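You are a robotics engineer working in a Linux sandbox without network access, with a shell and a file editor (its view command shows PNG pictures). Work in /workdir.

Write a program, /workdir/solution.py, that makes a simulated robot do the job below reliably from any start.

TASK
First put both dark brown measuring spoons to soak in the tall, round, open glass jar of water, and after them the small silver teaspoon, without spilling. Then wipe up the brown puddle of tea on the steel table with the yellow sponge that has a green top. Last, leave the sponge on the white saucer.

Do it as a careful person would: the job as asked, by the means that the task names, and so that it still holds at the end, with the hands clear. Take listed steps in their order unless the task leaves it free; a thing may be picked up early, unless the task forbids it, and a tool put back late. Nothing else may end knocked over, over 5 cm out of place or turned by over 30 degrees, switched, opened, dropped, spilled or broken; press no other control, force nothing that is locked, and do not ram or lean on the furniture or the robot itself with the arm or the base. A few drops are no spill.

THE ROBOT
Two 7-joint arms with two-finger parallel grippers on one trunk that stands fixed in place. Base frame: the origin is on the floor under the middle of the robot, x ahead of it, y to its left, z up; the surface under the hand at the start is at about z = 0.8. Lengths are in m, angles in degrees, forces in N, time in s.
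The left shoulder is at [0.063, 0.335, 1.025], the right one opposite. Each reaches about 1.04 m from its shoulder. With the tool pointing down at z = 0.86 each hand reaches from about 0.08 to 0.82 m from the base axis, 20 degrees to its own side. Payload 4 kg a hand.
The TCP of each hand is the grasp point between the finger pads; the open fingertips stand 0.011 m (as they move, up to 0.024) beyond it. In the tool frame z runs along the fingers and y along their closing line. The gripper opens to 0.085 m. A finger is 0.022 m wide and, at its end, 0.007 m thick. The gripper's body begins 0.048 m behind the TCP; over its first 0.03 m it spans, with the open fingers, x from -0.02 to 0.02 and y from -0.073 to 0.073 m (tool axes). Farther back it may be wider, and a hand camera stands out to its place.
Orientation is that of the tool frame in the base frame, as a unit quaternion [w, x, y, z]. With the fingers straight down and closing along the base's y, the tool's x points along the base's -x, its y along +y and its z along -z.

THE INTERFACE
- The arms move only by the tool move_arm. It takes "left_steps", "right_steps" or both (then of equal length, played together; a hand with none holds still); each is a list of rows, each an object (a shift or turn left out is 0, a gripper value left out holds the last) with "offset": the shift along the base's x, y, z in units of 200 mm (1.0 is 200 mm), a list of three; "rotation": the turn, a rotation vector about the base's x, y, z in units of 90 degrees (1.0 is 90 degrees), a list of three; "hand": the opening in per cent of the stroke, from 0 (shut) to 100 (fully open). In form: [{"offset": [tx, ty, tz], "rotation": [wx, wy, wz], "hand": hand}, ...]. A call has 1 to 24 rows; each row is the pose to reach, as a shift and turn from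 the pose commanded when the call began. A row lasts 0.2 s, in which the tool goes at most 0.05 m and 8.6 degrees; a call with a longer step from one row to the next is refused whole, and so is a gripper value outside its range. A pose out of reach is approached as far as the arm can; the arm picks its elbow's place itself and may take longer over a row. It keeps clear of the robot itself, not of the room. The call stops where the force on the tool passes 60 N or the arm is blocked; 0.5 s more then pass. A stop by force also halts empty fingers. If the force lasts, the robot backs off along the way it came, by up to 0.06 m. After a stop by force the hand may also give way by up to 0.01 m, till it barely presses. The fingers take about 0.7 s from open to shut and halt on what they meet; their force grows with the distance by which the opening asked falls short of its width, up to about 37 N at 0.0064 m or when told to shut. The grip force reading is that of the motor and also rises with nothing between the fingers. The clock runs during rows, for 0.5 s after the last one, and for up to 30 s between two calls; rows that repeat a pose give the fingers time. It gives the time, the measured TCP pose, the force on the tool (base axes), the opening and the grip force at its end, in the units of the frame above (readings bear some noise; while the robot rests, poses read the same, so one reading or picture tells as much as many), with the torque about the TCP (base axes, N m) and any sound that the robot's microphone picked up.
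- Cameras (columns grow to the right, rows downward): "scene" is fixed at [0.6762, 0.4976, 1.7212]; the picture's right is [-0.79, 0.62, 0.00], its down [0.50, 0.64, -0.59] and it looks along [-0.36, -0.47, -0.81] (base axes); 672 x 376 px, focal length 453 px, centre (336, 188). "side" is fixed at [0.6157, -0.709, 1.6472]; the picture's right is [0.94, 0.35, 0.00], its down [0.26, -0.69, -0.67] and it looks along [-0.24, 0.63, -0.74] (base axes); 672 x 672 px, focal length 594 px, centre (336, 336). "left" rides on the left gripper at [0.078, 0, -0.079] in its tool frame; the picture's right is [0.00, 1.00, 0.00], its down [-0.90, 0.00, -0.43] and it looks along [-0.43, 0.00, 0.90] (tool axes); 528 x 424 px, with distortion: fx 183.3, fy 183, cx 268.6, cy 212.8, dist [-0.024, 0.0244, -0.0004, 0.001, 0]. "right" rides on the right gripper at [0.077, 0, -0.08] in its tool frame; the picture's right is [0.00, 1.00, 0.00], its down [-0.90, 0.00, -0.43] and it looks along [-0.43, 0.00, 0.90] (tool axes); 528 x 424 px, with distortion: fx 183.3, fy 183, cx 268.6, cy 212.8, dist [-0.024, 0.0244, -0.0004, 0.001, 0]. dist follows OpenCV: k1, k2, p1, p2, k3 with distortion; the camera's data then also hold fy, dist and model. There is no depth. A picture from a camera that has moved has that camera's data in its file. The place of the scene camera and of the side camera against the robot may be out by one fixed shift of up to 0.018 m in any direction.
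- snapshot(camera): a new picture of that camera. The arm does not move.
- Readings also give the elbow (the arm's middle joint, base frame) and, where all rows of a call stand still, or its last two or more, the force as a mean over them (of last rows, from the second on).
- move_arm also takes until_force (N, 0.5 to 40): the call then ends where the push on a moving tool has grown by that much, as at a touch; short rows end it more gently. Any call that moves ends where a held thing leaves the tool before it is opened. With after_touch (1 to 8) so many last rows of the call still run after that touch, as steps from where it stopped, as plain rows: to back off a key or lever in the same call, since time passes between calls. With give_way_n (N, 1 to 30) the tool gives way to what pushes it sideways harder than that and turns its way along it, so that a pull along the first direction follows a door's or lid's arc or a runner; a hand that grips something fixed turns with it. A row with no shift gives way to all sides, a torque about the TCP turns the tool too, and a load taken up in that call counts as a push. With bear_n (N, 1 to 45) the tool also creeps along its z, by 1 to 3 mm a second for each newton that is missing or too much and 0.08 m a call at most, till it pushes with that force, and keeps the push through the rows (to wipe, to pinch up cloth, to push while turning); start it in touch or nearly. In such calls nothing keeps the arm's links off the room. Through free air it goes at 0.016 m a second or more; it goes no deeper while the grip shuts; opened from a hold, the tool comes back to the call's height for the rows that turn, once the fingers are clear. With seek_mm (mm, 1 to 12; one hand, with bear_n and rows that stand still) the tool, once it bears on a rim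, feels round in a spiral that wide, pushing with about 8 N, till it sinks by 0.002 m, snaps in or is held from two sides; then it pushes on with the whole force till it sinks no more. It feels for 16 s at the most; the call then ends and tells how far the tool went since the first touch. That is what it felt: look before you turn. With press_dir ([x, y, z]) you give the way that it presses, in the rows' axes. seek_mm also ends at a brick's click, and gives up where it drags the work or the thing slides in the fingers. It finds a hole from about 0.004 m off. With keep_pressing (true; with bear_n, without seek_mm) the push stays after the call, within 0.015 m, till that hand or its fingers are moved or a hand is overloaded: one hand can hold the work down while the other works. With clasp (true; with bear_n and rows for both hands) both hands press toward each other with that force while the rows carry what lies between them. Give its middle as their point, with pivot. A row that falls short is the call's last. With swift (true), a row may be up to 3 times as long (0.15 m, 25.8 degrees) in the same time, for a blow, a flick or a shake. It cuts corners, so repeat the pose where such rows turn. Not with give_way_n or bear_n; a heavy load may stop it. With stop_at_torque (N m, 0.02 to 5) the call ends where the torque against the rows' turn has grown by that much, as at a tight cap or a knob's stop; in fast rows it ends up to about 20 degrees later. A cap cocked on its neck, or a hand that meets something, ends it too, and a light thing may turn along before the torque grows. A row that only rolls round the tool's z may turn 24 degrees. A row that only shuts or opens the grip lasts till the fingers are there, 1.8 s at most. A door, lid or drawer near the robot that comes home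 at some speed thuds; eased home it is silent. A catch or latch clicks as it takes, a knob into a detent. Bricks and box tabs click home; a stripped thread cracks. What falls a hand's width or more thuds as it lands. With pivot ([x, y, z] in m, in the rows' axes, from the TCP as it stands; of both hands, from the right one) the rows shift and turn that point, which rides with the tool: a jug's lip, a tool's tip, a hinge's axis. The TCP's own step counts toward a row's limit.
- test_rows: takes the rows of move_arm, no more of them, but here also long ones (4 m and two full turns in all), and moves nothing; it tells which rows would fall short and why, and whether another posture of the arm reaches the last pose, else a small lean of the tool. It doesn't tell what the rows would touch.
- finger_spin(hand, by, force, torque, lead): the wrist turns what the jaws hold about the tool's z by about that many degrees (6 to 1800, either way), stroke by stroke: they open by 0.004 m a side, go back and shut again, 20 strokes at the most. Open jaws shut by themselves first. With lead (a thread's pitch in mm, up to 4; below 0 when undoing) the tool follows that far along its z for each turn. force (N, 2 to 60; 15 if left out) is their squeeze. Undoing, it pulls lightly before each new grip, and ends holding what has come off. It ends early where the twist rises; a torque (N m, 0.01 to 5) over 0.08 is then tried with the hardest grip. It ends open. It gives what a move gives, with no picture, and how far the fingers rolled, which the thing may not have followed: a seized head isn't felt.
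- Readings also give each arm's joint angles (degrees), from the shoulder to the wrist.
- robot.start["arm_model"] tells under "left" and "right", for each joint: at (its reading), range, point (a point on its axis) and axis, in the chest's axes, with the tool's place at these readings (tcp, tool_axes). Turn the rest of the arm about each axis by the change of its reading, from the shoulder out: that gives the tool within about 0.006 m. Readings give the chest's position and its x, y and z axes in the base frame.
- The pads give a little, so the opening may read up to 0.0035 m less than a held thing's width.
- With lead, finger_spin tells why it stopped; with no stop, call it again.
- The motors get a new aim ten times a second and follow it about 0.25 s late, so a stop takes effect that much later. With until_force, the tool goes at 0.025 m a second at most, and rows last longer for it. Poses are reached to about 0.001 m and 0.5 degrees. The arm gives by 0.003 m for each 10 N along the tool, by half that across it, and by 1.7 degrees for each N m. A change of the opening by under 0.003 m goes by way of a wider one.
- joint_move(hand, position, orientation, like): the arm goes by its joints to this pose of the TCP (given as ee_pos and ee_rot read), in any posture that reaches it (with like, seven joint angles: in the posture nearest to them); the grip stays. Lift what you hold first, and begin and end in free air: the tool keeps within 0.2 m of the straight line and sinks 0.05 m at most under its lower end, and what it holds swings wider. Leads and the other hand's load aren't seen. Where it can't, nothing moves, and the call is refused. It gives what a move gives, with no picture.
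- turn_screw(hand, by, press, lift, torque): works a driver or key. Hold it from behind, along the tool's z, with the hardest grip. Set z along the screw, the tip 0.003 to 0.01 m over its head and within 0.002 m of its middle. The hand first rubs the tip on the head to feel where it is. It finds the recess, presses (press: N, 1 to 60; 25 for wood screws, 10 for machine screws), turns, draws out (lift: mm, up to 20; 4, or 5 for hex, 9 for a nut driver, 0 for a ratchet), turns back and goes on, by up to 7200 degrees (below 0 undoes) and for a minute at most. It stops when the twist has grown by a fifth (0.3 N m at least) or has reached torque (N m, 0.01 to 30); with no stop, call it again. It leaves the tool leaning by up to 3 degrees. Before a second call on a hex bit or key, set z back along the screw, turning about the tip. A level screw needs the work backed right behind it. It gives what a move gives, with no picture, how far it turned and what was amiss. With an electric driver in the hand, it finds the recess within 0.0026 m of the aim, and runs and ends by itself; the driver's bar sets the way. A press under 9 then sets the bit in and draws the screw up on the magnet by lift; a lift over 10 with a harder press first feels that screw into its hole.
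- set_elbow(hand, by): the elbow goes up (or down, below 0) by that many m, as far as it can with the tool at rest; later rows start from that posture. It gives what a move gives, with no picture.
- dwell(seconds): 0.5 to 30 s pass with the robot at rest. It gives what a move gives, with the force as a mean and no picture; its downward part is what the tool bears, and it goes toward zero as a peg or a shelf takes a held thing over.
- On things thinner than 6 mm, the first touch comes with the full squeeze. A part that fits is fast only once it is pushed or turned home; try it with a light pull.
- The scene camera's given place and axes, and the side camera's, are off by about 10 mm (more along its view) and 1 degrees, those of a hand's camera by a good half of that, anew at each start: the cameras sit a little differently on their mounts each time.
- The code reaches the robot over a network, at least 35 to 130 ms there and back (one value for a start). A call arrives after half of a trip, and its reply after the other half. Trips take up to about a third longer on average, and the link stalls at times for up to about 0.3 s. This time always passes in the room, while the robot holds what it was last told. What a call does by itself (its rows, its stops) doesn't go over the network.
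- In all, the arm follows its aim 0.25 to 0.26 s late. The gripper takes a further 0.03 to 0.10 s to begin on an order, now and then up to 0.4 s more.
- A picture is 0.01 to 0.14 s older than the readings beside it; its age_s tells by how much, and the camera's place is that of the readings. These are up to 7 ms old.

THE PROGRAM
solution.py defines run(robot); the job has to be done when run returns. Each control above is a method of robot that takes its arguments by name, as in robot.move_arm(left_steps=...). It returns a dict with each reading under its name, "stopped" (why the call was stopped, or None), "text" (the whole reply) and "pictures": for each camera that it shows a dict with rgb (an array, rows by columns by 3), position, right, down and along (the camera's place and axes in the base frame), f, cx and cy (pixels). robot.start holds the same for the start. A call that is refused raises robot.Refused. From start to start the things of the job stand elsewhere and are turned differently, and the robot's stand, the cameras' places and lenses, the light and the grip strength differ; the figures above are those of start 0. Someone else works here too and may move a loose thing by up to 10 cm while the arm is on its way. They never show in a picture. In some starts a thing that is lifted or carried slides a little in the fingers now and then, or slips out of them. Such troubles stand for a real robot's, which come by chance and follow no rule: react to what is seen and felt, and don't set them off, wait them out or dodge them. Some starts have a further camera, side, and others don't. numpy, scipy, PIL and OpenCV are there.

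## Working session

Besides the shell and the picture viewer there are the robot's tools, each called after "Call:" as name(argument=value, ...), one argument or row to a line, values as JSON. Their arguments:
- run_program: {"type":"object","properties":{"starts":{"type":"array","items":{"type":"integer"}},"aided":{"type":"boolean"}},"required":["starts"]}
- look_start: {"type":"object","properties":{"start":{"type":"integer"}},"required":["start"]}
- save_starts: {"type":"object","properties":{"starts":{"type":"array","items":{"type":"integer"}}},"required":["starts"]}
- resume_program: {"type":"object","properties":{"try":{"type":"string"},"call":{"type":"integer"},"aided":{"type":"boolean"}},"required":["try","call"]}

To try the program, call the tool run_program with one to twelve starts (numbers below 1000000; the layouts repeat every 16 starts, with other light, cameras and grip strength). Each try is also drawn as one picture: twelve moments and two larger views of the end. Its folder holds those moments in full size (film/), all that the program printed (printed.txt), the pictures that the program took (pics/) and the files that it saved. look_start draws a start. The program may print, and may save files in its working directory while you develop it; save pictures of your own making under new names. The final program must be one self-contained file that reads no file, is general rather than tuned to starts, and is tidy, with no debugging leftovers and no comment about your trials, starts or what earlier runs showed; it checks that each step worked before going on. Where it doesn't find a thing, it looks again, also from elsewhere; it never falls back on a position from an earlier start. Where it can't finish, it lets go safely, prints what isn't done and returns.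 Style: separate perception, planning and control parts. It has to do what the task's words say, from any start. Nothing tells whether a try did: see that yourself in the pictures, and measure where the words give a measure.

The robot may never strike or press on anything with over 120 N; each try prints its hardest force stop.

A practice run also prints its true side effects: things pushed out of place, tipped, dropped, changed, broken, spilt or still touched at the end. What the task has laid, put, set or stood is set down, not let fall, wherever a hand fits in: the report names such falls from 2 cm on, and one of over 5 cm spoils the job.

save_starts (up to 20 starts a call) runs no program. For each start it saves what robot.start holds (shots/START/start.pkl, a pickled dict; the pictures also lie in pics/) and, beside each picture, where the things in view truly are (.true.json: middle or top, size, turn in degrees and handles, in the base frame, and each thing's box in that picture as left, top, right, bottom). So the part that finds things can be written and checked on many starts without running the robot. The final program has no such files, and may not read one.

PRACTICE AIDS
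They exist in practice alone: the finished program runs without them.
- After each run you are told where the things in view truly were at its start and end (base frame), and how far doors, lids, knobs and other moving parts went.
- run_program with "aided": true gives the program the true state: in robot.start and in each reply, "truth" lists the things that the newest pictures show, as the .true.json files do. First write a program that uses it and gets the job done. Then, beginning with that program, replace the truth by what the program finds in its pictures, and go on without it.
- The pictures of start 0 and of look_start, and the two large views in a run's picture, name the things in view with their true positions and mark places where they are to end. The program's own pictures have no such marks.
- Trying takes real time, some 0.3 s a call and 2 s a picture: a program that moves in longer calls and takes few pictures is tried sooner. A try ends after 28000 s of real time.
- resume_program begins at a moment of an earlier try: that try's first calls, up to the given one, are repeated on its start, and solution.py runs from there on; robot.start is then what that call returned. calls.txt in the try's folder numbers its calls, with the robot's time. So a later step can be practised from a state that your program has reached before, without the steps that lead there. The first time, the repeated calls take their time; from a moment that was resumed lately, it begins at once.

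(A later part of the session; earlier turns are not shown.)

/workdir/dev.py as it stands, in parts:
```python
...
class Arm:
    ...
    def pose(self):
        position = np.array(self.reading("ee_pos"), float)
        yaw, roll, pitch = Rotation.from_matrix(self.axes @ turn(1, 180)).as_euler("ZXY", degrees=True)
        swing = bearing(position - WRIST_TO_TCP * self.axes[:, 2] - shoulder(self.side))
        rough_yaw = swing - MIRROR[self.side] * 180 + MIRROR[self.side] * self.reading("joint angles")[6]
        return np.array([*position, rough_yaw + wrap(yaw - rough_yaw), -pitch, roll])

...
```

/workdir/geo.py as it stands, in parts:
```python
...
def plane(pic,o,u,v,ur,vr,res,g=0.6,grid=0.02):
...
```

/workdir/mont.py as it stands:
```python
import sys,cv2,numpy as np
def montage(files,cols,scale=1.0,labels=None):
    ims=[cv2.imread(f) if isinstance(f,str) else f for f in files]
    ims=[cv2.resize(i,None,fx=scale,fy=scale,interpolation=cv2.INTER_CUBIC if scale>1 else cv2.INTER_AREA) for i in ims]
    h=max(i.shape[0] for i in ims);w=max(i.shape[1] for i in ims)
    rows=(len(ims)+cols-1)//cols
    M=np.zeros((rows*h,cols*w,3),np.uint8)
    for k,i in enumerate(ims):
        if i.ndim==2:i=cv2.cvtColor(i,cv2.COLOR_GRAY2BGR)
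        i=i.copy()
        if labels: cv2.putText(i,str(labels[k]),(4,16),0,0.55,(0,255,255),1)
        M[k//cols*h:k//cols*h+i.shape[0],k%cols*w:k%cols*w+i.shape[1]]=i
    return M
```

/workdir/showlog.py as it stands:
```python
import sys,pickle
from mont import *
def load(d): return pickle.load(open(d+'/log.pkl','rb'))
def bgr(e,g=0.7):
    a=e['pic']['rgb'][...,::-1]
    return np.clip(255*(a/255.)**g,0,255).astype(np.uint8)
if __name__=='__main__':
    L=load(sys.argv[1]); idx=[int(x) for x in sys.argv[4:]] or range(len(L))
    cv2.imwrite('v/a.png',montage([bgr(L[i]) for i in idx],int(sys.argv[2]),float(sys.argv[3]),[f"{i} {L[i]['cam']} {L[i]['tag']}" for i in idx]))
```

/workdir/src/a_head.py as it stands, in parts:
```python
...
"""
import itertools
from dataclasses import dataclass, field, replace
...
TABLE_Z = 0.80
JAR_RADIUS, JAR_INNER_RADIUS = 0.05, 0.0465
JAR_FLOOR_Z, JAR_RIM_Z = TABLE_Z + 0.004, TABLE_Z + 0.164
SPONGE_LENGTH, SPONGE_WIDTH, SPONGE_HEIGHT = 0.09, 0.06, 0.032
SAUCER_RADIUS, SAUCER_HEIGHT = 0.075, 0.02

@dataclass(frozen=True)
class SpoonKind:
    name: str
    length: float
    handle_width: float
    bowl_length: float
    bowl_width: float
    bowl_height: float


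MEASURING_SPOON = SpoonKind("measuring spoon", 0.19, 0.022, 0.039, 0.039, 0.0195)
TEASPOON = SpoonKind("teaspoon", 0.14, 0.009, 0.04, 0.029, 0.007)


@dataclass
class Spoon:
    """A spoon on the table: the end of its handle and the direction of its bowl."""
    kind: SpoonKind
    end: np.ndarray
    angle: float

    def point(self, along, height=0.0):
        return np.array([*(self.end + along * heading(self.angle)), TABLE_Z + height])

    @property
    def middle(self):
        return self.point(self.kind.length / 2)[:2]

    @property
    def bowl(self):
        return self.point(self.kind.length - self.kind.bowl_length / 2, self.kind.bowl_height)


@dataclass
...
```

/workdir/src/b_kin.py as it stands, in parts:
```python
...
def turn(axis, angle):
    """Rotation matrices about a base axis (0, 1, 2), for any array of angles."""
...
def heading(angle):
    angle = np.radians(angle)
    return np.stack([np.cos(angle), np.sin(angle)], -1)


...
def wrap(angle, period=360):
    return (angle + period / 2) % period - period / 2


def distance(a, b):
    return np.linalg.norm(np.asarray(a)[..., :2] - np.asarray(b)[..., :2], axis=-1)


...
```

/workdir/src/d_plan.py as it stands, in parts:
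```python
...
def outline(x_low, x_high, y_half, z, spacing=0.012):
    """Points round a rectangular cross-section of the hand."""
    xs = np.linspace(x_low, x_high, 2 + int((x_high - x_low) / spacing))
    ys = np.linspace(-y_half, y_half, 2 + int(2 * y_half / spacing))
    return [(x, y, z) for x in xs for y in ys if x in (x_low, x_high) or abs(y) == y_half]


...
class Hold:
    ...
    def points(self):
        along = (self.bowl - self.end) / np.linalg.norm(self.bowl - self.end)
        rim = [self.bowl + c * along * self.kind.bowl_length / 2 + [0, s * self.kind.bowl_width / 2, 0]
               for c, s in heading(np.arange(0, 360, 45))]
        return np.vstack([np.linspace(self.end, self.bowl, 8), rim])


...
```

View /workdir/v/a.png

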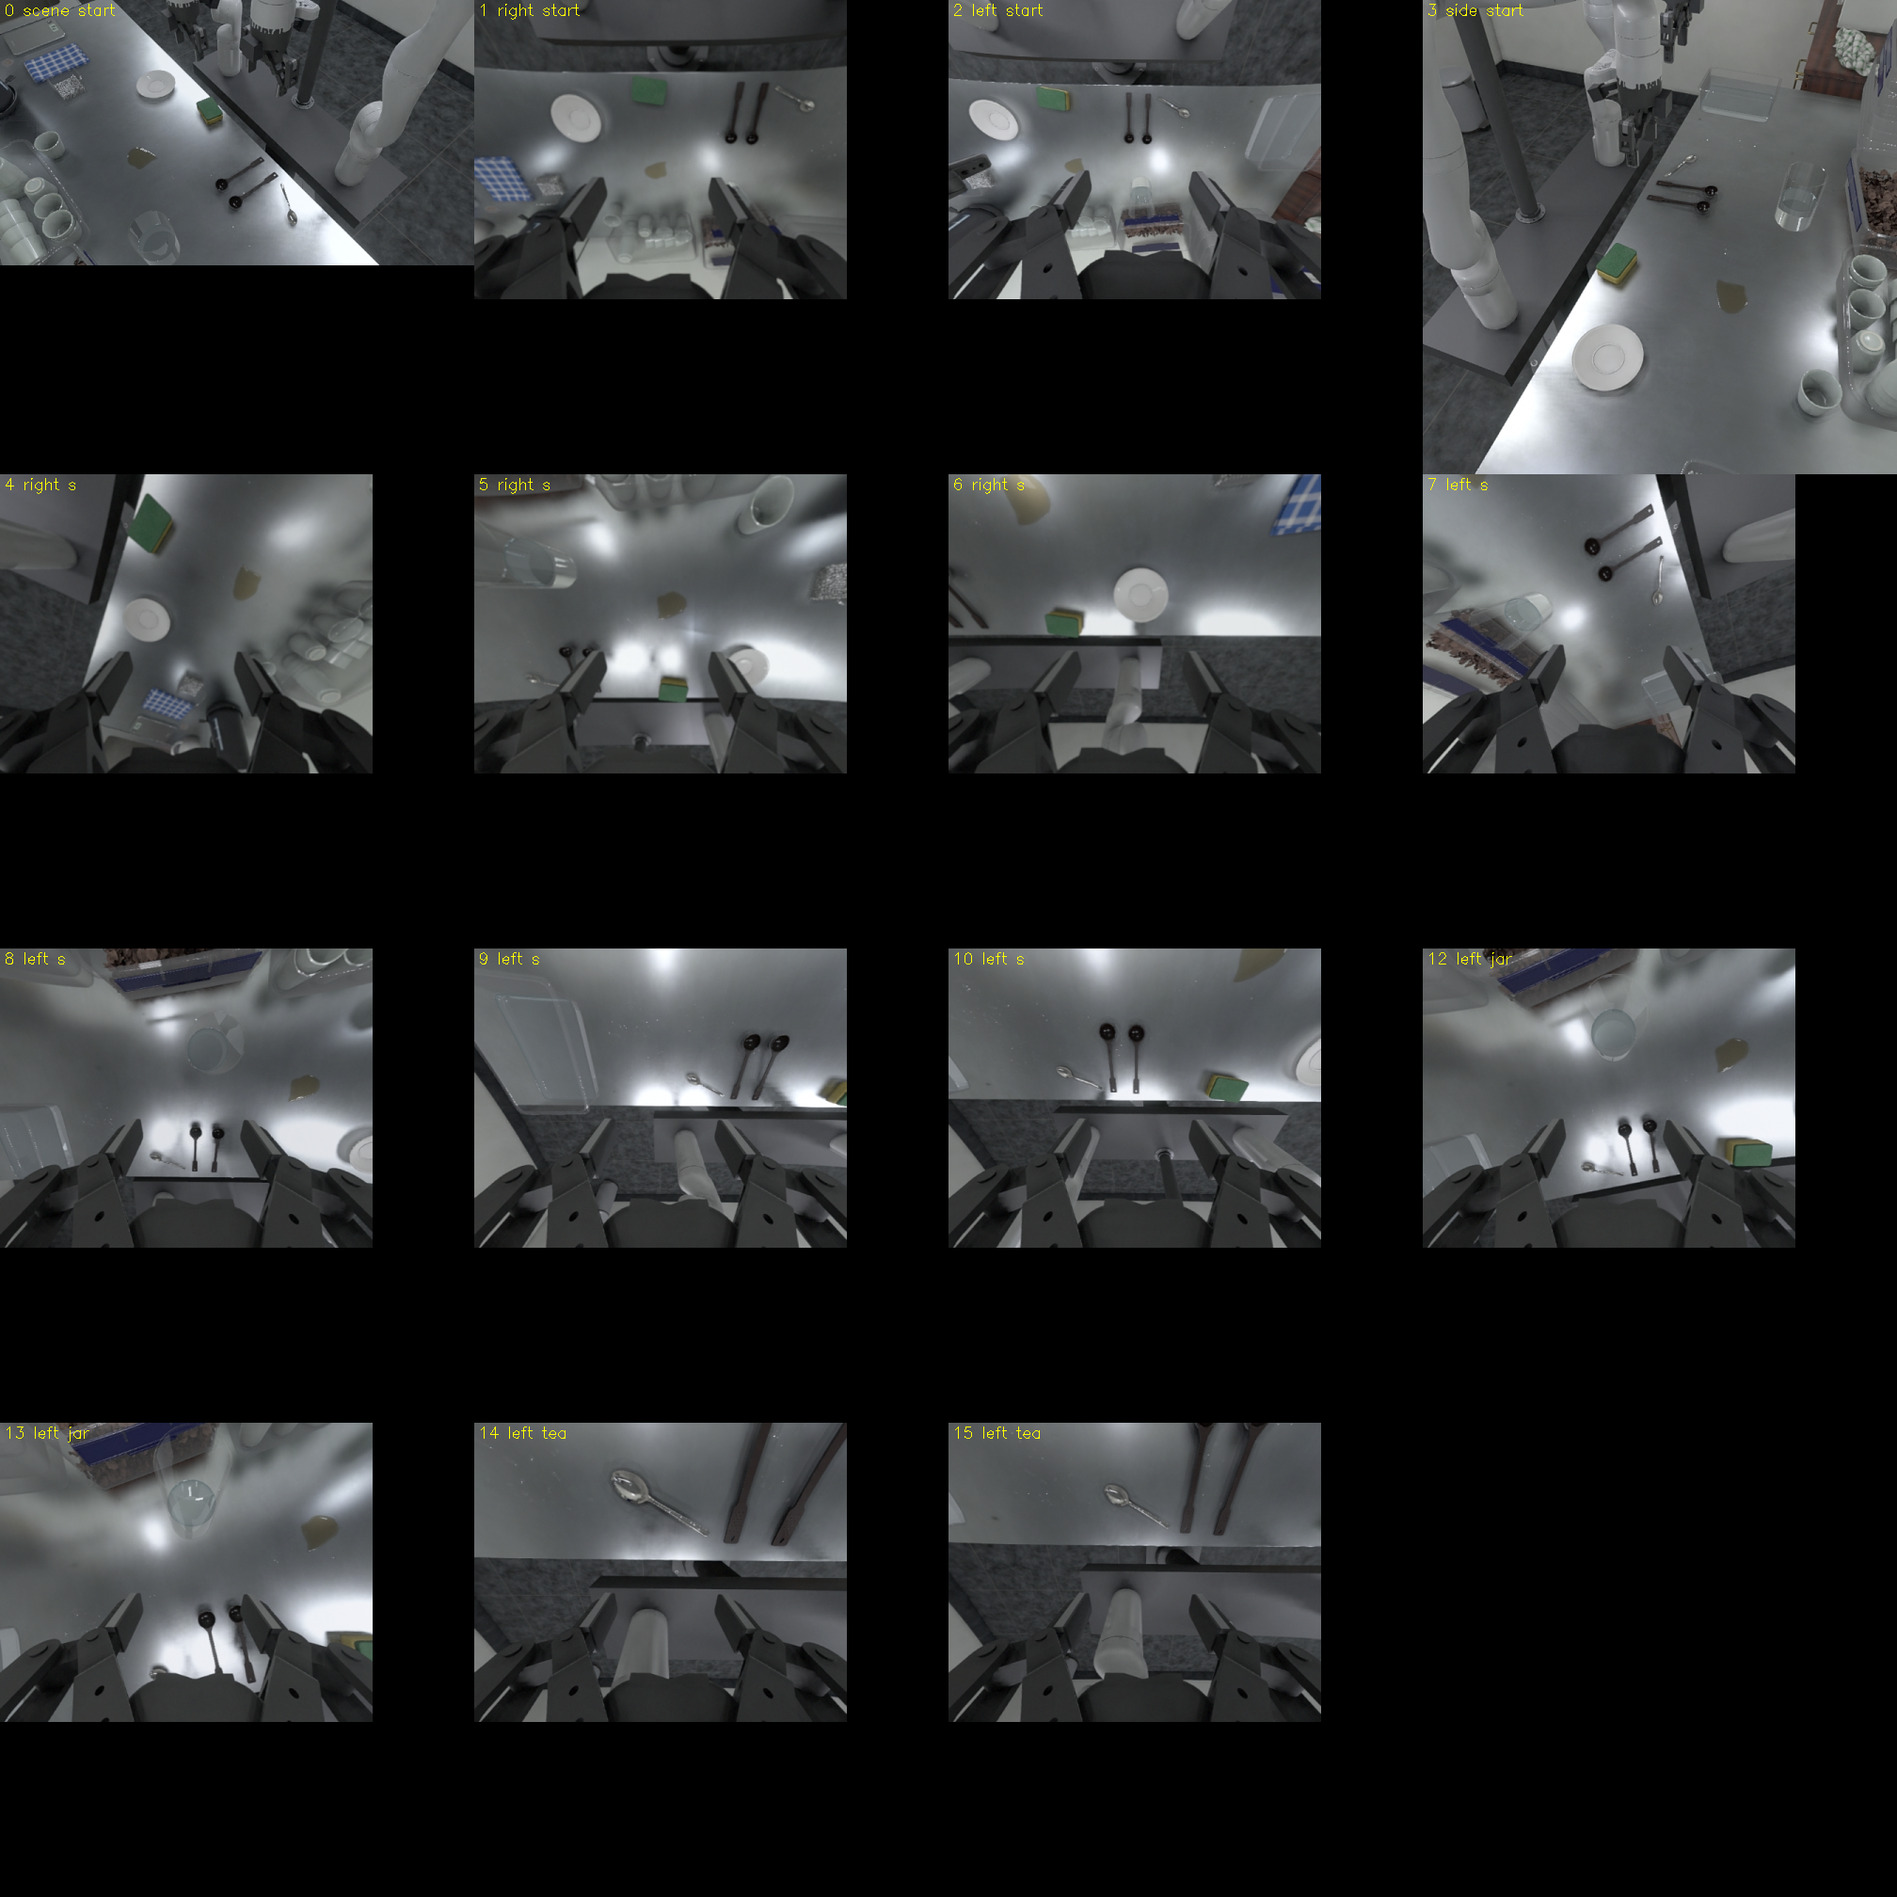

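```bash
cd /workdir && cat > /tmp/o.py <<'E'
import sys; sys.path.insert(0,'/workdir')
from showlog import *; from geo import *
ims=[]
for r in ('008_start0','008_start7'):
    L=load('runs/'+r)
    print([(i,e['cam'][0],e['tag']) for i,e in enumerate(L) if e['cam'] in('left','right')])
    sp=[e for e in L if e['tag']=='spoon']
    for e,name in((sp[0],'measuring spoon'),(sp[-1],'teaspoon')):
        t=max([t for t in e['truth'] if t['name']==name and t['centre'][2]<0.83],key=lambda t:t['centre'][1])
        a=np.radians(t['yaw']); u=np.array([np.cos(a),np.sin(a),0]); v=np.array([np.sin(a),-np.cos(a),0])
        c=np.array([*t['centre'][:2],0.8])
        if name[0]=='m': o=c-0.094*u+[0,0,0.0015]; u=u*np.cos(0.105)+[0,0,np.sin(0.105)]
        else: o=c-0.07*u+[0,0,0.006]
        ims.append(plane(e['pic'],o,u,v,(-0.02,0.21),(-0.03,0.03),0.0002,grid=0.01))
cv2.imwrite('v/a.png',np.vstack(ims))
E
python /tmp/o.py
```

```text
[(1, 'r', 'start'), (2, 'l', 'start'), (4, 'l', 'jar'), (5, 'l', 'spoon'), (6, 'l', 'touch'), (7, 'l', 'held'), (8, 'r', 'watch'), (9, 'l', 'over'), (10, 'r', 'watch2'), (14, 'r', 'watch3'), (15, 'l', 'jar'), (16, 'l', 'spoon'), (17, 'l', 'touch'), (18, 'l', 'held'), (19, 'r', 'watch'), (20, 'l', 'over'), (21, 'r', 'watch2'), (25, 'r', 'watch3'), (26, 'l', 'jar'), (27, 'l', 'spoon'), (28, 'l', 'touch'), (29, 'l', 'held'), (30, 'r', 'watch'), (31, 'l', 'over'), (32, 'r', 'watch2'), (36, 'r', 'watch3'), (37, 'l', 'jar')]
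[(1, 'r', 'start'), (2, 'l', 'start'), (4, 'l', 'jar'), (5, 'l', 'spoon'), (6, 'l', 'touch'), (7, 'l', 'held'), (8, 'r', 'watch'), (9, 'l', 'over'), (10, 'r', 'watch2'), (14, 'r', 'watch3'), (15, 'l', 'jar'), (16, 'l', 'spoon'), (17, 'l', 'touch'), (18, 'l', 'held'), (19, 'r', 'watch'), (20, 'l', 'over'), (21, 'r', 'watch2'), (25, 'r', 'watch3'), (26, 'l', 'jar'), (27, 'l', 'spoon'), (28, 'l', 'touch'), (29, 'l', 'held'), (30, 'r', 'watch'), (31, 'l', 'over'), (32, 'r', 'watch2'), (36, 'r', 'watch3'), (37, 'l', 'jar')]
```

View /workdir/v/a.png

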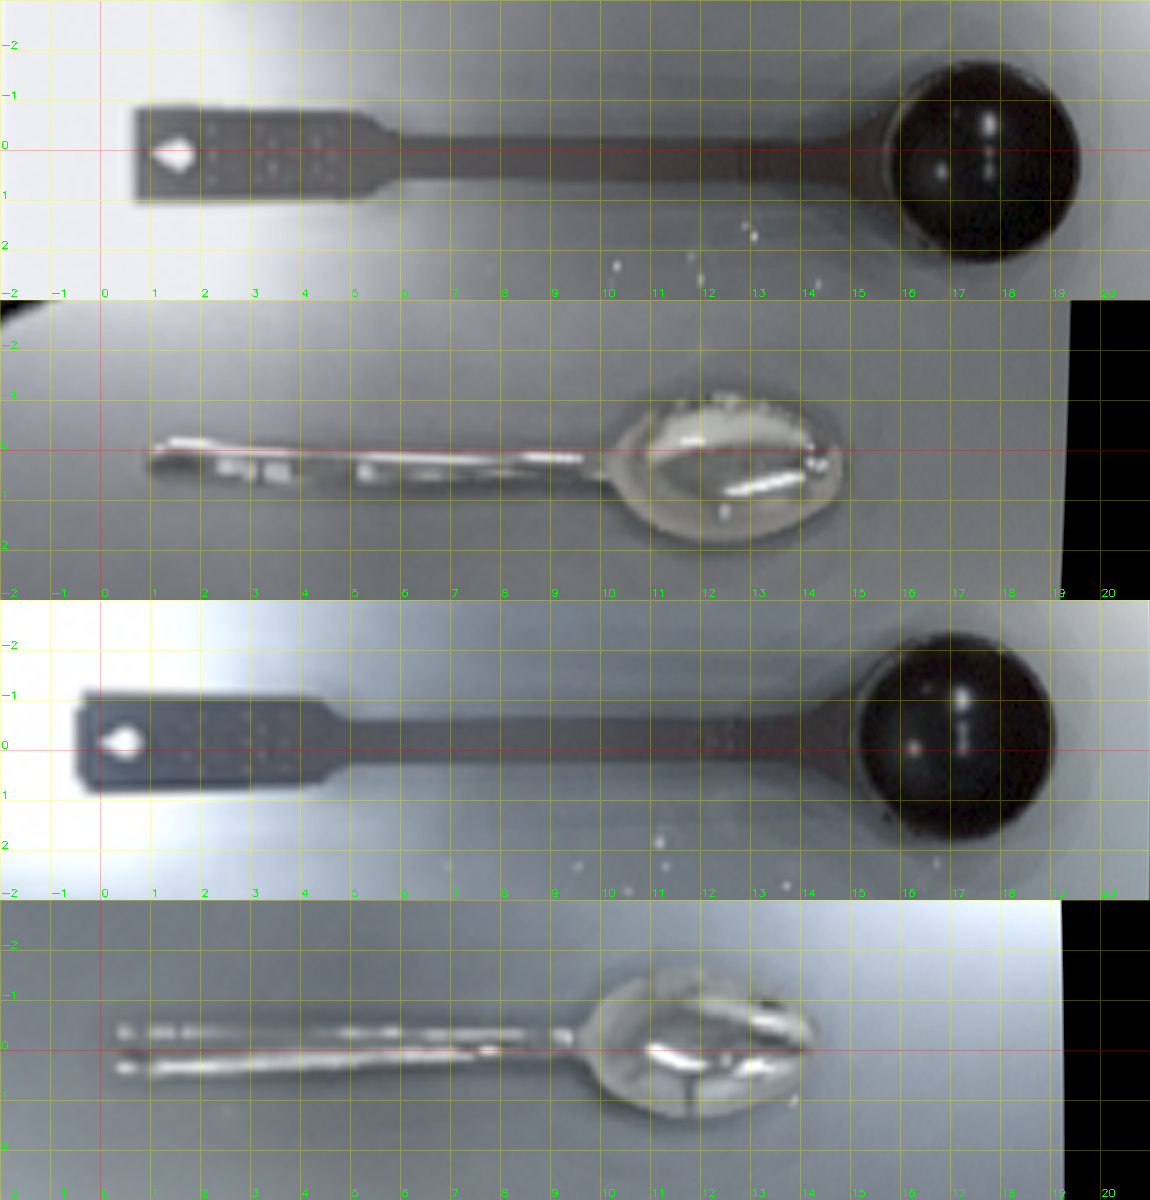

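```bash
cd /workdir && python - <<'E'
import re
s=open('src/a_head.py').read()
a=s.index('@dataclass(frozen=True)\nclass SpoonKind'); b=s.index('@dataclass\nclass Spoon:')
s=s[:a]+'''@dataclass(frozen=True)
class SpoonKind:
    """handle lists (distance from the end, width, height over the table) along the handle."""
    name: str
    length: float
    handle: tuple
    bowl_length: float
    bowl_width: float
    bowl_height: float
    grip_at: float
    dark: bool

    @property
    def bowl_at(self):
        return self.length - self.bowl_length / 2

    def width(self, along):
        return np.interp(along, *np.array(self.handle)[:, [0, 1]].T)

    def height(self, along):
        return np.interp(along, *np.array(self.handle)[:, [0, 2]].T)


MEASURING_SPOON = SpoonKind(
    "measuring spoon", 0.19, ((0, 0.02, 0.002), (0.045, 0.018, 0.0065), (0.054, 0.009, 0.0075),
                              (0.136, 0.01, 0.016), (0.152, 0.017, 0.018)),
    bowl_length=0.04, bowl_width=0.04, bowl_height=0.0195, grip_at=0.013, dark=True)
TEASPOON = SpoonKind(
    "teaspoon", 0.14, ((0, 0.009, 0.001), (0.04, 0.008, 0.0035), (0.07, 0.006, 0.009), (0.094, 0.005, 0.009)),
    bowl_length=0.046, bowl_width=0.029, bowl_height=0.007, grip_at=0.056, dark=False)


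'''+s[b:]
s=s.replace("self.point(self.kind.length - self.kind.bowl_length / 2, self.kind.bowl_height)","self.point(self.kind.bowl_at, self.kind.bowl_height)")
s=s.replace("JAR_FLOOR_Z, JAR_RIM_Z = TABLE_Z + 0.004, TABLE_Z + 0.164","JAR_FLOOR_Z, WATER_Z, JAR_RIM_Z = TABLE_Z + 0.004, TABLE_Z + 0.058, TABLE_Z + 0.164")
open('src/a_head.py','w').write(s)
E
cat > src/c_see.py <<'E'


# ======================================================================================
# Perception
# ======================================================================================

CELL = 0.002


class Edges:
    """The edges of a picture; faint ones count nearly as much as strong ones."""

    def __init__(self, light, blur=0.8):
        light = cv2.GaussianBlur(light, (0, 0), blur)
        gx, gy = (cv2.Sobel(light, cv2.CV_32F, *order, scale=1 / 8) for order in ((1, 0), (0, 1)))
        self.gradient = np.dstack([gx.mean(2), gy.mean(2)])
        self.slope = self.gradient / np.sqrt((self.gradient**2).sum(2, keepdims=True) + 0.06**2)
        tensor = np.dstack([(gx * gx - gy * gy).mean(2), (2 * gx * gy).mean(2), (gx * gx + gy * gy).mean(2)])
        tensor = cv2.GaussianBlur(tensor, (0, 0), 0.6)
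        self.grain = tensor[..., :2] / (tensor[..., 2:] + 0.012**2)

    def field(self, dark):
        return self.slope if dark else self.grain


def edge_weights(normals, dark):
    """What to multiply an edge field by, to test it for edges with these unit normals."""
    x, y = normals[..., 0], normals[..., 1]
    return normals[..., :2] if dark else np.stack([x * x - y * y, 2 * x * y], -1)


def sample(image, pixels):
    flat = pixels.reshape(-1, 2).T[::-1]
    channels = np.moveaxis(np.atleast_3d(image), 2, 0)
    values = [ndimage.map_coordinates(channel, flat, order=1, mode="nearest") for channel in channels]
    return np.stack(values, -1).reshape(*pixels.shape[:-1], -1)


class View:
    """A picture of a hand camera. mount_error is a shift and a rotation vector in the camera's axes."""

    def __init__(self, picture, mount_error=np.zeros(6)):
        self.picture = picture
        self.light = np.log(picture["rgb"].astype(np.float32) + 12)
        self.focal = np.array([picture["f"], picture.get("fy", picture["f"])])
        self.centre = np.array([picture["cx"], picture["cy"]])
        self.distortion = picture.get("dist", np.zeros(5))
        self.last_free_row = picture["cy"] + 0.1 * picture["f"]
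        self.mount(mount_error)

    def mount(self, error):
        axes = np.array([self.picture[name] for name in ("right", "down", "along")]).T
        self.position = self.picture["position"] + axes @ error[:3]
        self.axes = axes @ Rotation.from_rotvec(error[3:]).as_matrix()

    @functools.cached_property
    def edges(self):
        return Edges(self.light)

    def project(self, points):
        """Pixels of the points; those behind the camera land far outside the picture."""
        x, y, depth = np.moveaxis((points - self.position) @ self.axes, -1, 0)
        x, y = (np.where(depth > 0.01, np.clip(v / np.maximum(depth, 0.01), -3, 3), 3) for v in (x, y))
        k1, k2, p1, p2, k3 = self.distortion
        r2 = np.minimum(x * x + y * y, 4)
        gain = 1 + r2 * (k1 + r2 * (k2 + r2 * k3))
        bent = [x * gain + 2 * p1 * x * y + p2 * (r2 + 2 * x * x), y * gain + p1 * (r2 + 2 * y * y) + 2 * p2 * x * y]
        return np.stack(bent, -1) * self.focal + self.centre

    def shows(self, pixels):
        """True for pixels inside the picture and above the fingers."""
        return (pixels > 2).all(-1) & (pixels[..., 0] < self.light.shape[1] - 3) & (pixels[..., 1] < self.last_free_row)

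    def from_above(self, grid, z):
        """The picture laid flat on a level plane, and the part of that which it shows."""
        pixels = self.project(np.dstack([grid, np.full(grid.shape[:2], z)])).astype(np.float32)
        return cv2.remap(self.light, pixels, None, cv2.INTER_LINEAR, borderMode=cv2.BORDER_REPLICATE), self.shows(pixels)


def ground_grid(low, high):
    """The (x, y) of each cell of a map; x grows with the column and y with the row."""
    return np.dstack(np.meshgrid(np.arange(low[0], high[0], CELL), np.arange(low[1], high[1], CELL)))


@dataclass
class Outline:
    """Points on a thing's edges, with the edges' directions (anticlockwise seen from above).

    part numbers the pieces that must each be seen; a dark thing is darker than what is round it.
    """
    points: np.ndarray
    tangents: np.ndarray
    part: np.ndarray
    dark: bool = False

    @classmethod
    def of(cls, curves, dark=False):
        """From a list of polylines, one for each part."""
        steps = np.vstack([np.diff(curve, axis=0) for curve in curves])
        return cls(np.vstack([(curve[1:] + curve[:-1]) / 2 for curve in curves]),
                   steps / np.linalg.norm(steps, axis=1, keepdims=True),
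                   np.concatenate([np.full(len(curve) - 1, i) for i, curve in enumerate(curves)]), dark)

    def moved(self, axes, origin):
        return replace(self, points=self.points @ axes.T + origin, tangents=self.tangents @ axes.T)

    def at(self, place):
        """Lying at (x, y, angle)."""
        return self.moved(turn(2, place[2]), [*place[:2], 0])

    def support(self, view):
        """How well each point lies on an edge of the picture (1 at best), and whether it is in view."""
        pixels = view.project(self.points)
        along = view.project(self.points + 0.001 * self.tangents) - pixels
        normals = along[:, ::-1] * [-1, 1] / (np.linalg.norm(along, axis=1, keepdims=True) + 1e-9)
        shown = view.shows(pixels)
        return (sample(view.edges.field(self.dark), pixels) * edge_weights(normals, self.dark)).sum(1) * shown, shown

    def score(self, views):
        return sum(self.support(view)[0].mean() for view in views)

    def part_scores(self, views):
        """The mean support of each part; low for a part of which little is in view."""
        support, shown = np.sum([self.support(view) for view in views], axis=0)
        return np.bincount(self.part, support) / np.maximum(np.bincount(self.part, shown), 0.7 * np.bincount(self.part))


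def ellipse(middle, half_length, half_width, count, first=0, last=360):
    flat = heading(np.linspace(first, last, count + 1)) * [half_length, half_width]
    return np.column_stack([flat, np.zeros(count + 1)]) + middle


def spoon_outline(kind):
    """The end of the handle is at the origin and the bowl lies along x."""
    along = np.arange(0, kind.handle[-1][0], 0.003)
    right = np.column_stack([along, -kind.width(along) / 2, TABLE_Z + kind.height(along)])
    left = (right * [1, -1, 1])[::-1]
    bowl = ellipse([kind.bowl_at, 0, TABLE_Z + kind.bowl_height], kind.bowl_length / 2, kind.bowl_width / 2, 36, -160, 160)
    return Outline.of([right, bowl, left, np.linspace(left[-1], right[0], 7)], kind.dark)


SPOON_OUTLINES = {kind: spoon_outline(kind) for kind in (MEASURING_SPOON, TEASPOON)}
JAR_OUTLINE = Outline.of([ellipse([0, 0, z], radius, radius, 72)
                          for z, radius in ((TABLE_Z + 0.003, 0.048), (WATER_Z, 0.047), (JAR_RIM_Z, 0.0485))])
SAUCER_OUTLINE = Outline.of([ellipse([0, 0, TABLE_Z + SAUCER_HEIGHT], SAUCER_RADIUS, SAUCER_RADIUS, 90)])


def search(views, outline, grid, angles=(0,), count=4):
    """The likeliest places (x, y, angle) of an outline on a map."""
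    levels = np.round((outline.points[:, 2] - TABLE_Z) / 0.05)
    reach = int(np.linalg.norm(outline.points[:, :2], axis=1).max() / CELL) + 2
    fields = {}
    for level in np.unique(levels):
        flat = [view.from_above(grid, outline.points[levels == level, 2].mean()) for view in views]
        total = sum(Edges(light).field(outline.dark) * shown[..., None] for light, shown in flat)
        fields[level] = (total / np.sqrt(np.maximum(sum(shown for _, shown in flat), 1))[..., None]).astype(np.float32)
    scores = np.zeros((len(angles), *grid.shape[:2]), np.float32)
    for score, angle in zip(scores, angles):
        turned = outline.at((0, 0, angle))
        weights = edge_weights(turned.tangents[:, 1::-1] * [1, -1], outline.dark)
        cells = np.round(turned.points[:, 1::-1] / CELL).astype(int) + reach
        for level, channel in itertools.product(fields, (0, 1)):
            kernel = np.zeros((2 * reach + 1, 2 * reach + 1), np.float32)
            np.add.at(kernel, tuple(cells[levels == level].T), weights[levels == level, channel])
            score += cv2.filter2D(fields[level][..., channel], -1, kernel, borderType=cv2.BORDER_CONSTANT)
    best = scores.max(0)
    peaks = np.argwhere(best == ndimage.maximum_filter(best, 11))
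    peaks = peaks[np.argsort(-best[tuple(peaks.T)])[:count]]
    return [np.array([*grid[row, column], angles[scores[:, row, column].argmax()]]) for row, column in peaks]


def climb(score, start, steps):
    """The nearest maximum of a score; steps gives the size of each value's first changes."""
    start, steps = np.asarray(start, float), np.asarray(steps, float)
    simplex = np.vstack([np.zeros(len(steps)), np.eye(len(steps))])
    result = optimize.minimize(lambda change: -score(start + change * steps), simplex[0], method="Nelder-Mead",
                               options={"initial_simplex": simplex, "xatol": 0.03, "fatol": 1e-3})
    return start + result.x * steps
E
sed -i 's/^import itertools/import functools\nimport itertools/' src/a_head.py
cat > pv.py <<'E'
import pickle,sys,time,glob
exec(''.join(open('src/'+f).read() for f in('a_head.py','b_kin.py','c_see.py')))
from showlog import load,bgr,montage
np.set_printoptions(precision=3,suppress=True,linewidth=200)
def truths(L,idx):
    d={}
    for i in idx:
        for t in L[i].get('truth') or []:
            d[(t['name'],round(t['centre'][1],2) if 'meas' in t['name'] else 0)]=t
    return list(d.values())
def get(T,n): return [t for t in T if t['name']==n or n=='jar' and 'jar' in t['name']]
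def splace(t):
    k=TEASPOON if 'tea' in t['name'] else MEASURING_SPOON
    return np.array([*(np.array(t['centre'][:2])-(0.07 if k is TEASPOON else 0.094)*heading(t['yaw'])),t['yaw']])
def draw(im,view,o,col=(0,0,255),k=1):
    for p in view.project(o.points if hasattr(o,'points') else o): cv2.circle(im,tuple(np.round((p*k+(k-1)/2)*16).astype(int)),8,col,-1,cv2.LINE_AA,4)
def big(e,k=2,g=0.7): return cv2.resize(bgr(e,g),None,fx=k,fy=k,interpolation=cv2.INTER_CUBIC)
E
cat > /tmp/t.py <<'E'
exec(open('pv.py').read())
grid=ground_grid((0.15,-0.2),(0.9,0.65))
for n in range(12):
    L=load(f'runs/007_start{n}'); off=len(L)-16; T=truths(L,range(4+off,16+off))
    V=[View(L[i+off]['pic']) for i in(8,9,10)]
    for name,o,ang in(('measuring spoon',SPOON_OUTLINES[MEASURING_SPOON],np.arange(0,360,4)),('teaspoon',SPOON_OUTLINES[TEASPOON],np.arange(0,360,4)),('jar',JAR_OUTLINE,(0,))):
        t0=time.time(); C=search(V,o,grid,ang); out=[]
        tr=[splace(t) if 'spoon' in name else np.array([*t['centre'][:2],0]) for t in get(T,name)]
        for c in C:
            p=climb(lambda p:o.at(p).score(V),c,[0.002,0.002,2]); e=min(tr,key=lambda t:distance(t,p))
            out.append(f"{distance(e,p)*1000:.0f}/{wrap(p[2]-e[2]):.0f} {o.at(p).part_scores(V).round(2)}")
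        print(n,name[:4],f'{time.time()-t0:.1f}',' | '.join(out))
E
python /tmp/t.py
```

```text
0 meas 8.1 1/-1 [0.91 0.94 0.91 0.9 ] | 2/-1 [0.91 0.94 0.91 0.9 ] | 199/177 [0.6  0.36 0.58 0.55] | 197/173 [0.58 0.42 0.63 0.49]
0 teas 6.8 143/113 [ 0.9   0.65  0.9  -0.01] | 176/112 [ 0.92  0.65  0.81 -0.03] | 8/0 [0.75 0.75 0.72 0.23] | 48/-63 [ 0.89  0.5   0.89 -0.42]
0 jar 1.3 8/3 [0.58 0.75 0.57] | 111/4 [0.48 0.42 0.2 ] | 97/2 [0.34 0.38 0.29] | 486/3 [0.54 0.4  0.05]
1 meas 7.6 7/2 [0.53 0.68 0.17 0.42] | 26/-7 [ 0.19  0.67  0.28 -0.03] | 9/1 [0.51 0.59 0.18 0.24] | 329/175 [0.42 0.63 0.01 0.02]
1 teas 6.9 181/-130 [ 0.91  0.61  0.91 -0.59] | 141/50 [0.87 0.39 0.9  0.86] | 241/-130 [ 0.9   0.63  0.91 -0.55] | 212/48 [0.87 0.2  0.84 0.84]
1 jar 1.4 5/1 [0.38 0.75 0.12] | 158/1 [0.34 0.23 0.07] | 365/1 [0.2  0.32 0.26] | 219/3 [0.3  0.07 0.28]
2 meas 7.6 6/0 [0.84 0.95 0.85 0.9 ] | 7/-0 [0.88 0.92 0.79 0.85] | 190/175 [0.42 0.3  0.62 0.55] | 188/179 [0.44 0.34 0.59 0.76]
2 teas 6.7 323/-89 [ 0.86  0.64  0.9  -0.27] | 396/-91 [ 0.77  0.56  0.94 -0.07] | 325/89 [ 0.88  0.64  0.92 -0.36] | 396/88 [ 0.94  0.55  0.85 -0.44]
2 jar 1.3 528/-0 [0.38 0.49 0.18] | 9/3 [0.53 0.65 0.06] | 432/1 [0.21 0.36 0.08] | 87/2 [0.2  0.39 0.14]
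3 meas 7.7 6/-1 [0.8  0.83 0.81 0.89] | 7/-0 [0.78 0.8  0.74 0.9 ] | 188/178 [0.46 0.43 0.55 0.75] | 187/170 [0.4  0.53 0.57 0.56]
3 teas 6.7 2/-1 [0.81 0.76 0.82 0.17] | 400/-79 [ 0.93  0.65  0.86 -0.79] | 473/-80 [ 0.93  0.62  0.83 -0.87] | 473/-81 [0.92 0.44 0.81 0.12]
3 jar 1.2 4/-2 [0.57 0.74 0.43] | 344/0 [0.27 0.57 0.08] | 338/-1 [0.14 0.3  0.17] | 106/2 [0.54 0.25 0.08]
4 meas 7.8 5/-1 [0.83 0.95 0.84 0.93] | 5/0 [0.66 0.95 0.79 0.94] | 196/174 [0.35 0.4  0.6  0.52] | 197/177 [0.38 0.38 0.52 0.67]
4 teas 7.2 159/14 [ 0.8   0.66  0.88 -0.11] | 221/12 [ 0.85  0.58  0.91 -0.05] | 270/-166 [ 0.86  0.67  0.84 -0.04] | 220/-165 [ 0.85  0.69  0.72 -0.09]
4 jar 1.4 311/4 [ 0.62  0.66 -0.09] | 20/1 [ 0.39  0.51 -0.09] | 7/2 [0.56 0.17 0.29] | 184/-4 [0.35 0.26 0.13]
5 meas 7.8 6/-1 [0.85 0.82 0.86 0.93] | 6/-0 [0.84 0.86 0.87 0.93] | 198/177 [0.48 0.4  0.57 0.78] | 199/175 [0.47 0.42 0.58 0.68]
5 teas 7.0 222/-14 [ 0.93  0.63  0.91 -0.88] | 153/-12 [0.87 0.45 0.82 0.19] | 155/170 [ 0.91  0.47  0.87 -0.32] | 232/172 [0.67 0.46 0.88 0.35]
5 jar 1.3 5/-0 [0.4  0.28 0.46] | 233/4 [0.54 0.54 0.07] | 348/0 [ 0.53  0.54 -0.03] | 196/2 [0.19 0.24 0.17]
6 meas 8.6 12/-0 [0.87 0.9  0.78 0.92] | 14/-1 [0.88 0.93 0.68 0.84] | 176/177 [0.46 0.3  0.63 0.9 ] | 184/175 [0.44 0.38 0.62 0.41]
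6 teas 8.2 282/-148 [0.87 0.64 0.91 0.11] | 338/-147 [0.87 0.54 0.87 0.36] | 231/36 [ 0.91  0.59  0.95 -0.57] | 8/1 [0.69 0.83 0.72 0.75]
6 jar 1.4 8/4 [0.63 0.54 0.42] | 334/0 [0.3  0.21 0.31] | 369/2 [0.43 0.16 0.3 ] | 269/2 [0.35 0.04 0.3 ]
7 meas 8.3 4/-1 [0.81 0.92 0.86 0.91] | 5/-1 [0.84 0.86 0.81 0.87] | 192/177 [0.48 0.48 0.5  0.61] | 190/172 [0.46 0.42 0.57 0.43]
7 teas 6.8 116/43 [ 0.82  0.69  0.86 -0.15] | 193/41 [ 0.86  0.65  0.86 -0.22] | 143/-133 [ 0.88  0.53  0.9  -0.43] | 204/-134 [ 0.94  0.5   0.87 -0.24]
7 jar 1.2 16/-0 [0.47 0.6  0.01] | 506/-1 [0.25 0.37 0.11] | 496/-0 [0.43 0.31 0.03] | 95/1 [ 0.46  0.31 -0.04]
8 meas 7.8 10/-0 [0.8  0.91 0.74 0.94] | 12/-0 [0.77 0.89 0.5  0.8 ] | 188/178 [0.47 0.32 0.59 0.76] | 548/-83 [0.72 0.28 0.71 0.06]
8 teas 7.0 183/146 [ 0.87  0.65  0.87 -0.5 ] | 223/143 [ 0.92  0.5   0.91 -0.19] | 103/-36 [ 0.9   0.65  0.9  -0.48] | 162/-36 [ 0.93  0.62  0.91 -0.63]
8 jar 1.3 434/3 [0.49 0.35 0.21] | 18/1 [0.33 0.53 0.3 ] | 92/-2 [ 0.69  0.53 -0.1 ] | 99/1 [0.24 0.56 0.21]
9 meas 8.1 9/0 [0.81 0.91 0.82 0.9 ] | 8/-0 [0.89 0.96 0.88 0.95] | 191/176 [0.43 0.4  0.63 0.67] | 188/-180 [0.55 0.48 0.53 0.8 ]
9 teas 7.1 98/41 [ 0.89  0.68  0.79 -0.66] | 179/34 [ 0.92  0.52  0.94 -0.19] | 90/46 [ 0.89  0.67  0.89 -0.79] | 174/-141 [ 0.89  0.54  0.91 -0.2 ]
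9 jar 1.3 5/-0 [0.72 0.66 0.39] | 123/3 [0.34 0.62 0.18] | 388/-1 [0.41 0.35 0.13] | 371/0 [0.27 0.33 0.09]
10 meas 8.3 2/-0 [0.87 0.89 0.87 0.91] | 1/-1 [0.87 0.88 0.85 0.9 ] | 192/179 [0.55 0.43 0.59 0.78] | 193/176 [0.44 0.39 0.59 0.64]
10 teas 7.8 177/79 [ 0.92  0.71  0.94 -0.81] | 252/76 [ 0.94  0.59  0.9  -0.75] | 3/0 [0.74 0.79 0.52 0.56] | 176/-94 [ 0.9   0.55  0.88 -0.72]
10 jar 1.4 282/1 [ 0.68  0.54 -0.12] | 258/-0 [0.26 0.57 0.25] | 3/7 [0.48 0.29 0.14] | 225/-1 [0.41 0.47 0.01]
11 meas 7.7 6/-1 [0.89 0.88 0.86 0.91] | 6/-1 [0.9  0.93 0.87 0.94] | 187/176 [0.47 0.4  0.57 0.7 ] | 186/172 [0.52 0.45 0.63 0.62]
11 teas 6.9 163/166 [ 0.94  0.62  0.9  -0.76] | 210/165 [ 0.96  0.62  0.91 -0.9 ] | 89/-9 [0.92 0.47 0.89 0.  ] | 163/-8 [ 0.91  0.51  0.93 -0.66]
11 jar 1.3 304/1 [0.5  0.51 0.17] | 25/3 [-0.01  0.68  0.21] | 384/0 [0.15 0.25 0.17] | 446/2 [0.26 0.34 0.17]
```

```bash
cd /workdir && cat > /tmp/cal.py <<'E'
exec(open('pv.py').read())
from scipy.optimize import least_squares
def edge_points(view,o,reach):
    # measured edge pixels next to the projected outline
    p=view.project(o.points); a=view.project(o.points+0.001*o.tangents)-p; n=a[:,::-1]*[-1,1]/np.linalg.norm(a,axis=1,keepdims=True)
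    ok=view.shows(p); s=np.arange(-reach,reach+.01,0.25)
    g=(sample(view.edges.gradient,p[:,None]+s[:,None]*n[:,None])*n[:,None]).sum(-1)
    if not o.dark: g=np.abs(g)
    k=g.argmax(1); ok&=(k>0)&(k<len(s)-1)&(g.max(1)>0.02)
    return o.points[ok],(p+s[k,None]*n)[ok],n[ok]
R={}
for n in range(12):
    L=load(f'runs/007_start{n}'); off=len(L)-16; T=truths(L,range(4+off,16+off))
    O=[SPOON_OUTLINES[MEASURING_SPOON].at(splace(t)) for t in get(T,'measuring spoon')]+[SAUCER_OUTLINE.at([*get(T,'saucer')[0]['centre'][:2],0])]
    for side in('left','right'):
        V=[View(e['pic']) for e in L if e['cam']==side]
        def sc(e):
            for v in V: v.mount(e)
            return sum(o.score(V) for o in O)
        best=None
        for v in V: v.edges=Edges(v.light,2.5)
        rng=np.random.default_rng(0)
        e=max([climb(sc,np.r_[rng.normal(size=3)*0.004*k,0,0,0],[0.004]*3+[0.01]*3) for k in(0,1,1)],key=sc)
        for v in V: v.edges=Edges(v.light)
        for reach in(4,3,2,2):
            for v in V: v.mount(e)
            M=[[edge_points(v,o,reach) for o in O] for v in V]
            def res(x):
                r=[]
                for v,m in zip(V,M):
                    v.mount(x)
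                    r+=[((v.project(P)-q)*nn).sum(1) for P,q,nn in m]
                return np.concatenate(r)
            f=least_squares(res,e,loss='soft_l1',f_scale=0.5,x_scale=[0.003]*3+[0.01]*3); e=f.x
        R[n,side]=e
        print(n,side,(e[:3]*1000).round(1),np.degrees(e[3:]).round(2),len(f.fun),np.median(np.abs(f.fun)).round(2),'f',round(V[0].picture['f'],1))
pickle.dump(R,open('mounts.pkl','wb'))
E
time python /tmp/cal.py
```

```text
0 left [-2.2  8.2  3.6] [ 0.67  0.29 -0.68] 1515 0.48 f 183.3
0 right [ 6.2 -0.5  8.6] [-0.74 -0.23 -0.05] 639 0.48 f 183.3
1 left [  1.6  -5.4 -18.3] [-0.71 -0.4   0.2 ] 1670 0.5 f 183.3
1 right [ 0.4 -0.3  1.8] [-0.59 -1.06  0.53] 677 0.5 f 183.3
2 left [ 3.2 -2.  -2.9] [ 0.35 -0.21  0.6 ] 1337 0.5 f 183.3
2 right [ 8.  -3.1 -5.9] [-0.1   0.46 -0.07] 625 0.5 f 183.3
3 left [ 1.1 -3.5  5.2] [ 0.09 -0.3  -0.33] 1310 0.49 f 183.3
3 right [-2.8  1.1 10.2] [-0.27  0.19  0.41] 750 0.46 f 183.3
4 left [1.6 4.2 0.3] [-0.13 -0.85  0.19] 1991 0.54 f 183.3
4 right [-4.6  3.1 -4.6] [ 0.19 -0.05  0.37] 681 0.26 f 183.3
5 left [-1.   0.3  5.1] [-0.56 -0.15  0.17] 1790 0.49 f 183.3
5 right [ 0.8 -4.4  4.3] [-0.68  0.02  0.1 ] 705 0.49 f 183.3
6 left [ 1.8 -6.  -4.9] [-0.22  0.52 -0.45] 1457 0.5 f 183.3
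6 right [-4.9 -0.3  9.6] [ 0.09 -0.42  0.28] 665 0.5 f 183.3
7 left [-0.5 -3.1  5.3] [-0.06  0.48  0.37] 1404 0.5 f 183.3
7 right [ 3.4 -5.9  7.2] [ 0.35  0.78 -0.23] 600 0.27 f 183.3
8 left [ 1.4  0.5 -2.8] [0.18 0.74 0.19] 1498 0.49 f 183.3
8 right [ -1.8  -5.8 -15.4] [-0.19 -0.36 -0.52] 765 0.48 f 183.3
9 left [-5.7 -2.4 -1.9] [-0.22 -0.45  0.08] 1400 0.51 f 183.3
9 right [-3.7  3.5 -6.2] [-0.27  0.66 -0.44] 532 0.52 f 183.3
10 left [ 0.3 -3.3  0.3] [-0.61 -0.33 -0.15] 1511 0.5 f 183.3
10 right [  1.6 -10.4  -1.2] [-0.66  1.01 -0.27] 560 0.49 f 183.3
11 left [ 1.1 -7.  -3.8] [-0.82 -0.21 -0.42] 1545 0.49 f 183.3
11 right [ 0.2 -0.9 -2.2] [-0.63  0.05 -0.36] 639 0.49 f 183.3/tmp/cal.py:5: RuntimeWarning: invalid value encountered in divide
  p=view.project(o.points); a=view.project(o.points+0.001*o.tangents)-p; n=a[:,::-1]*[-1,1]/np.linalg.norm(a,axis=1,keepdims=True)

real	3m0.586s
user	3m3.189s
sys	0m1.012s
```

```bash
cd /workdir && cat > /tmp/f.py <<'E'
exec(open('pv.py').read())
R=pickle.load(open('mounts.pkl','rb'))
def tool(e):
    r=e['read']; c=e['cam']; w,x,y,z=r[c+'_ee_rot']; return Rotation.from_quat([x,y,z,w]).as_matrix(),np.array(r[c+'_ee_pos'])
ims=[]
for n,side in((0,'left'),(1,'left'),(4,'left'),(8,'right')):
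    L=load(f'runs/007_start{n}'); E=[e for e in L if e['cam']==side]
    m=np.mean([e['pic']['rgb'] for e in E],0); v=View(E[1]['pic'],R[n,side]); A,o=tool(E[1])
    print(((np.array(E[1]['pic']['position'])-o)@A).round(4),(np.array([E[1]['pic'][k] for k in('right','down','along')])@A).round(3).tolist(),E[1]['read'][side+'_opening'],E[1]['pic']['cx'],E[1]['pic']['cy'])
    k=4; im=big(dict(pic=dict(rgb=m)),k,0.55)
    for s in(1,-1):
        for y in(0.0426,0.049):
            for x in(-0.011,0.011): draw(im,v,np.linspace([x,s*y,-0.0265],[x,s*y,0.011],20)@A.T+o,k=k)
            for z in(-0.0265,0.011): draw(im,v,np.linspace([-0.011,s*y,z],[0.011,s*y,z],10)@A.T+o,k=k)
    ims.append(im[205*k:330*k,90*k:450*k])
cv2.imwrite('v/a.png',np.vstack(ims))
E
python /tmp/f.py
```

```text
[ 0.078 -0.    -0.08 ] [[-0.0, 1.0, 0.001], [-0.903, 0.0, -0.431], [-0.431, -0.001, 0.902]] 0.0852 268.6 212.8
[ 0.075 -0.    -0.077] [[0.001, 1.0, -0.0], [-0.902, 0.001, -0.432], [-0.432, 0.001, 0.902]] 0.085 268.6 212.8
[ 0.076  0.001 -0.08 ] [[-0.0, 1.0, 0.0], [-0.902, -0.0, -0.432], [-0.432, -0.0, 0.902]] 0.0852 268.6 212.8
[ 0.076 -0.    -0.079] [[0.0, 1.0, -0.002], [-0.904, -0.001, -0.429], [-0.429, 0.002, 0.903]] 0.0853 268.6 212.8
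```

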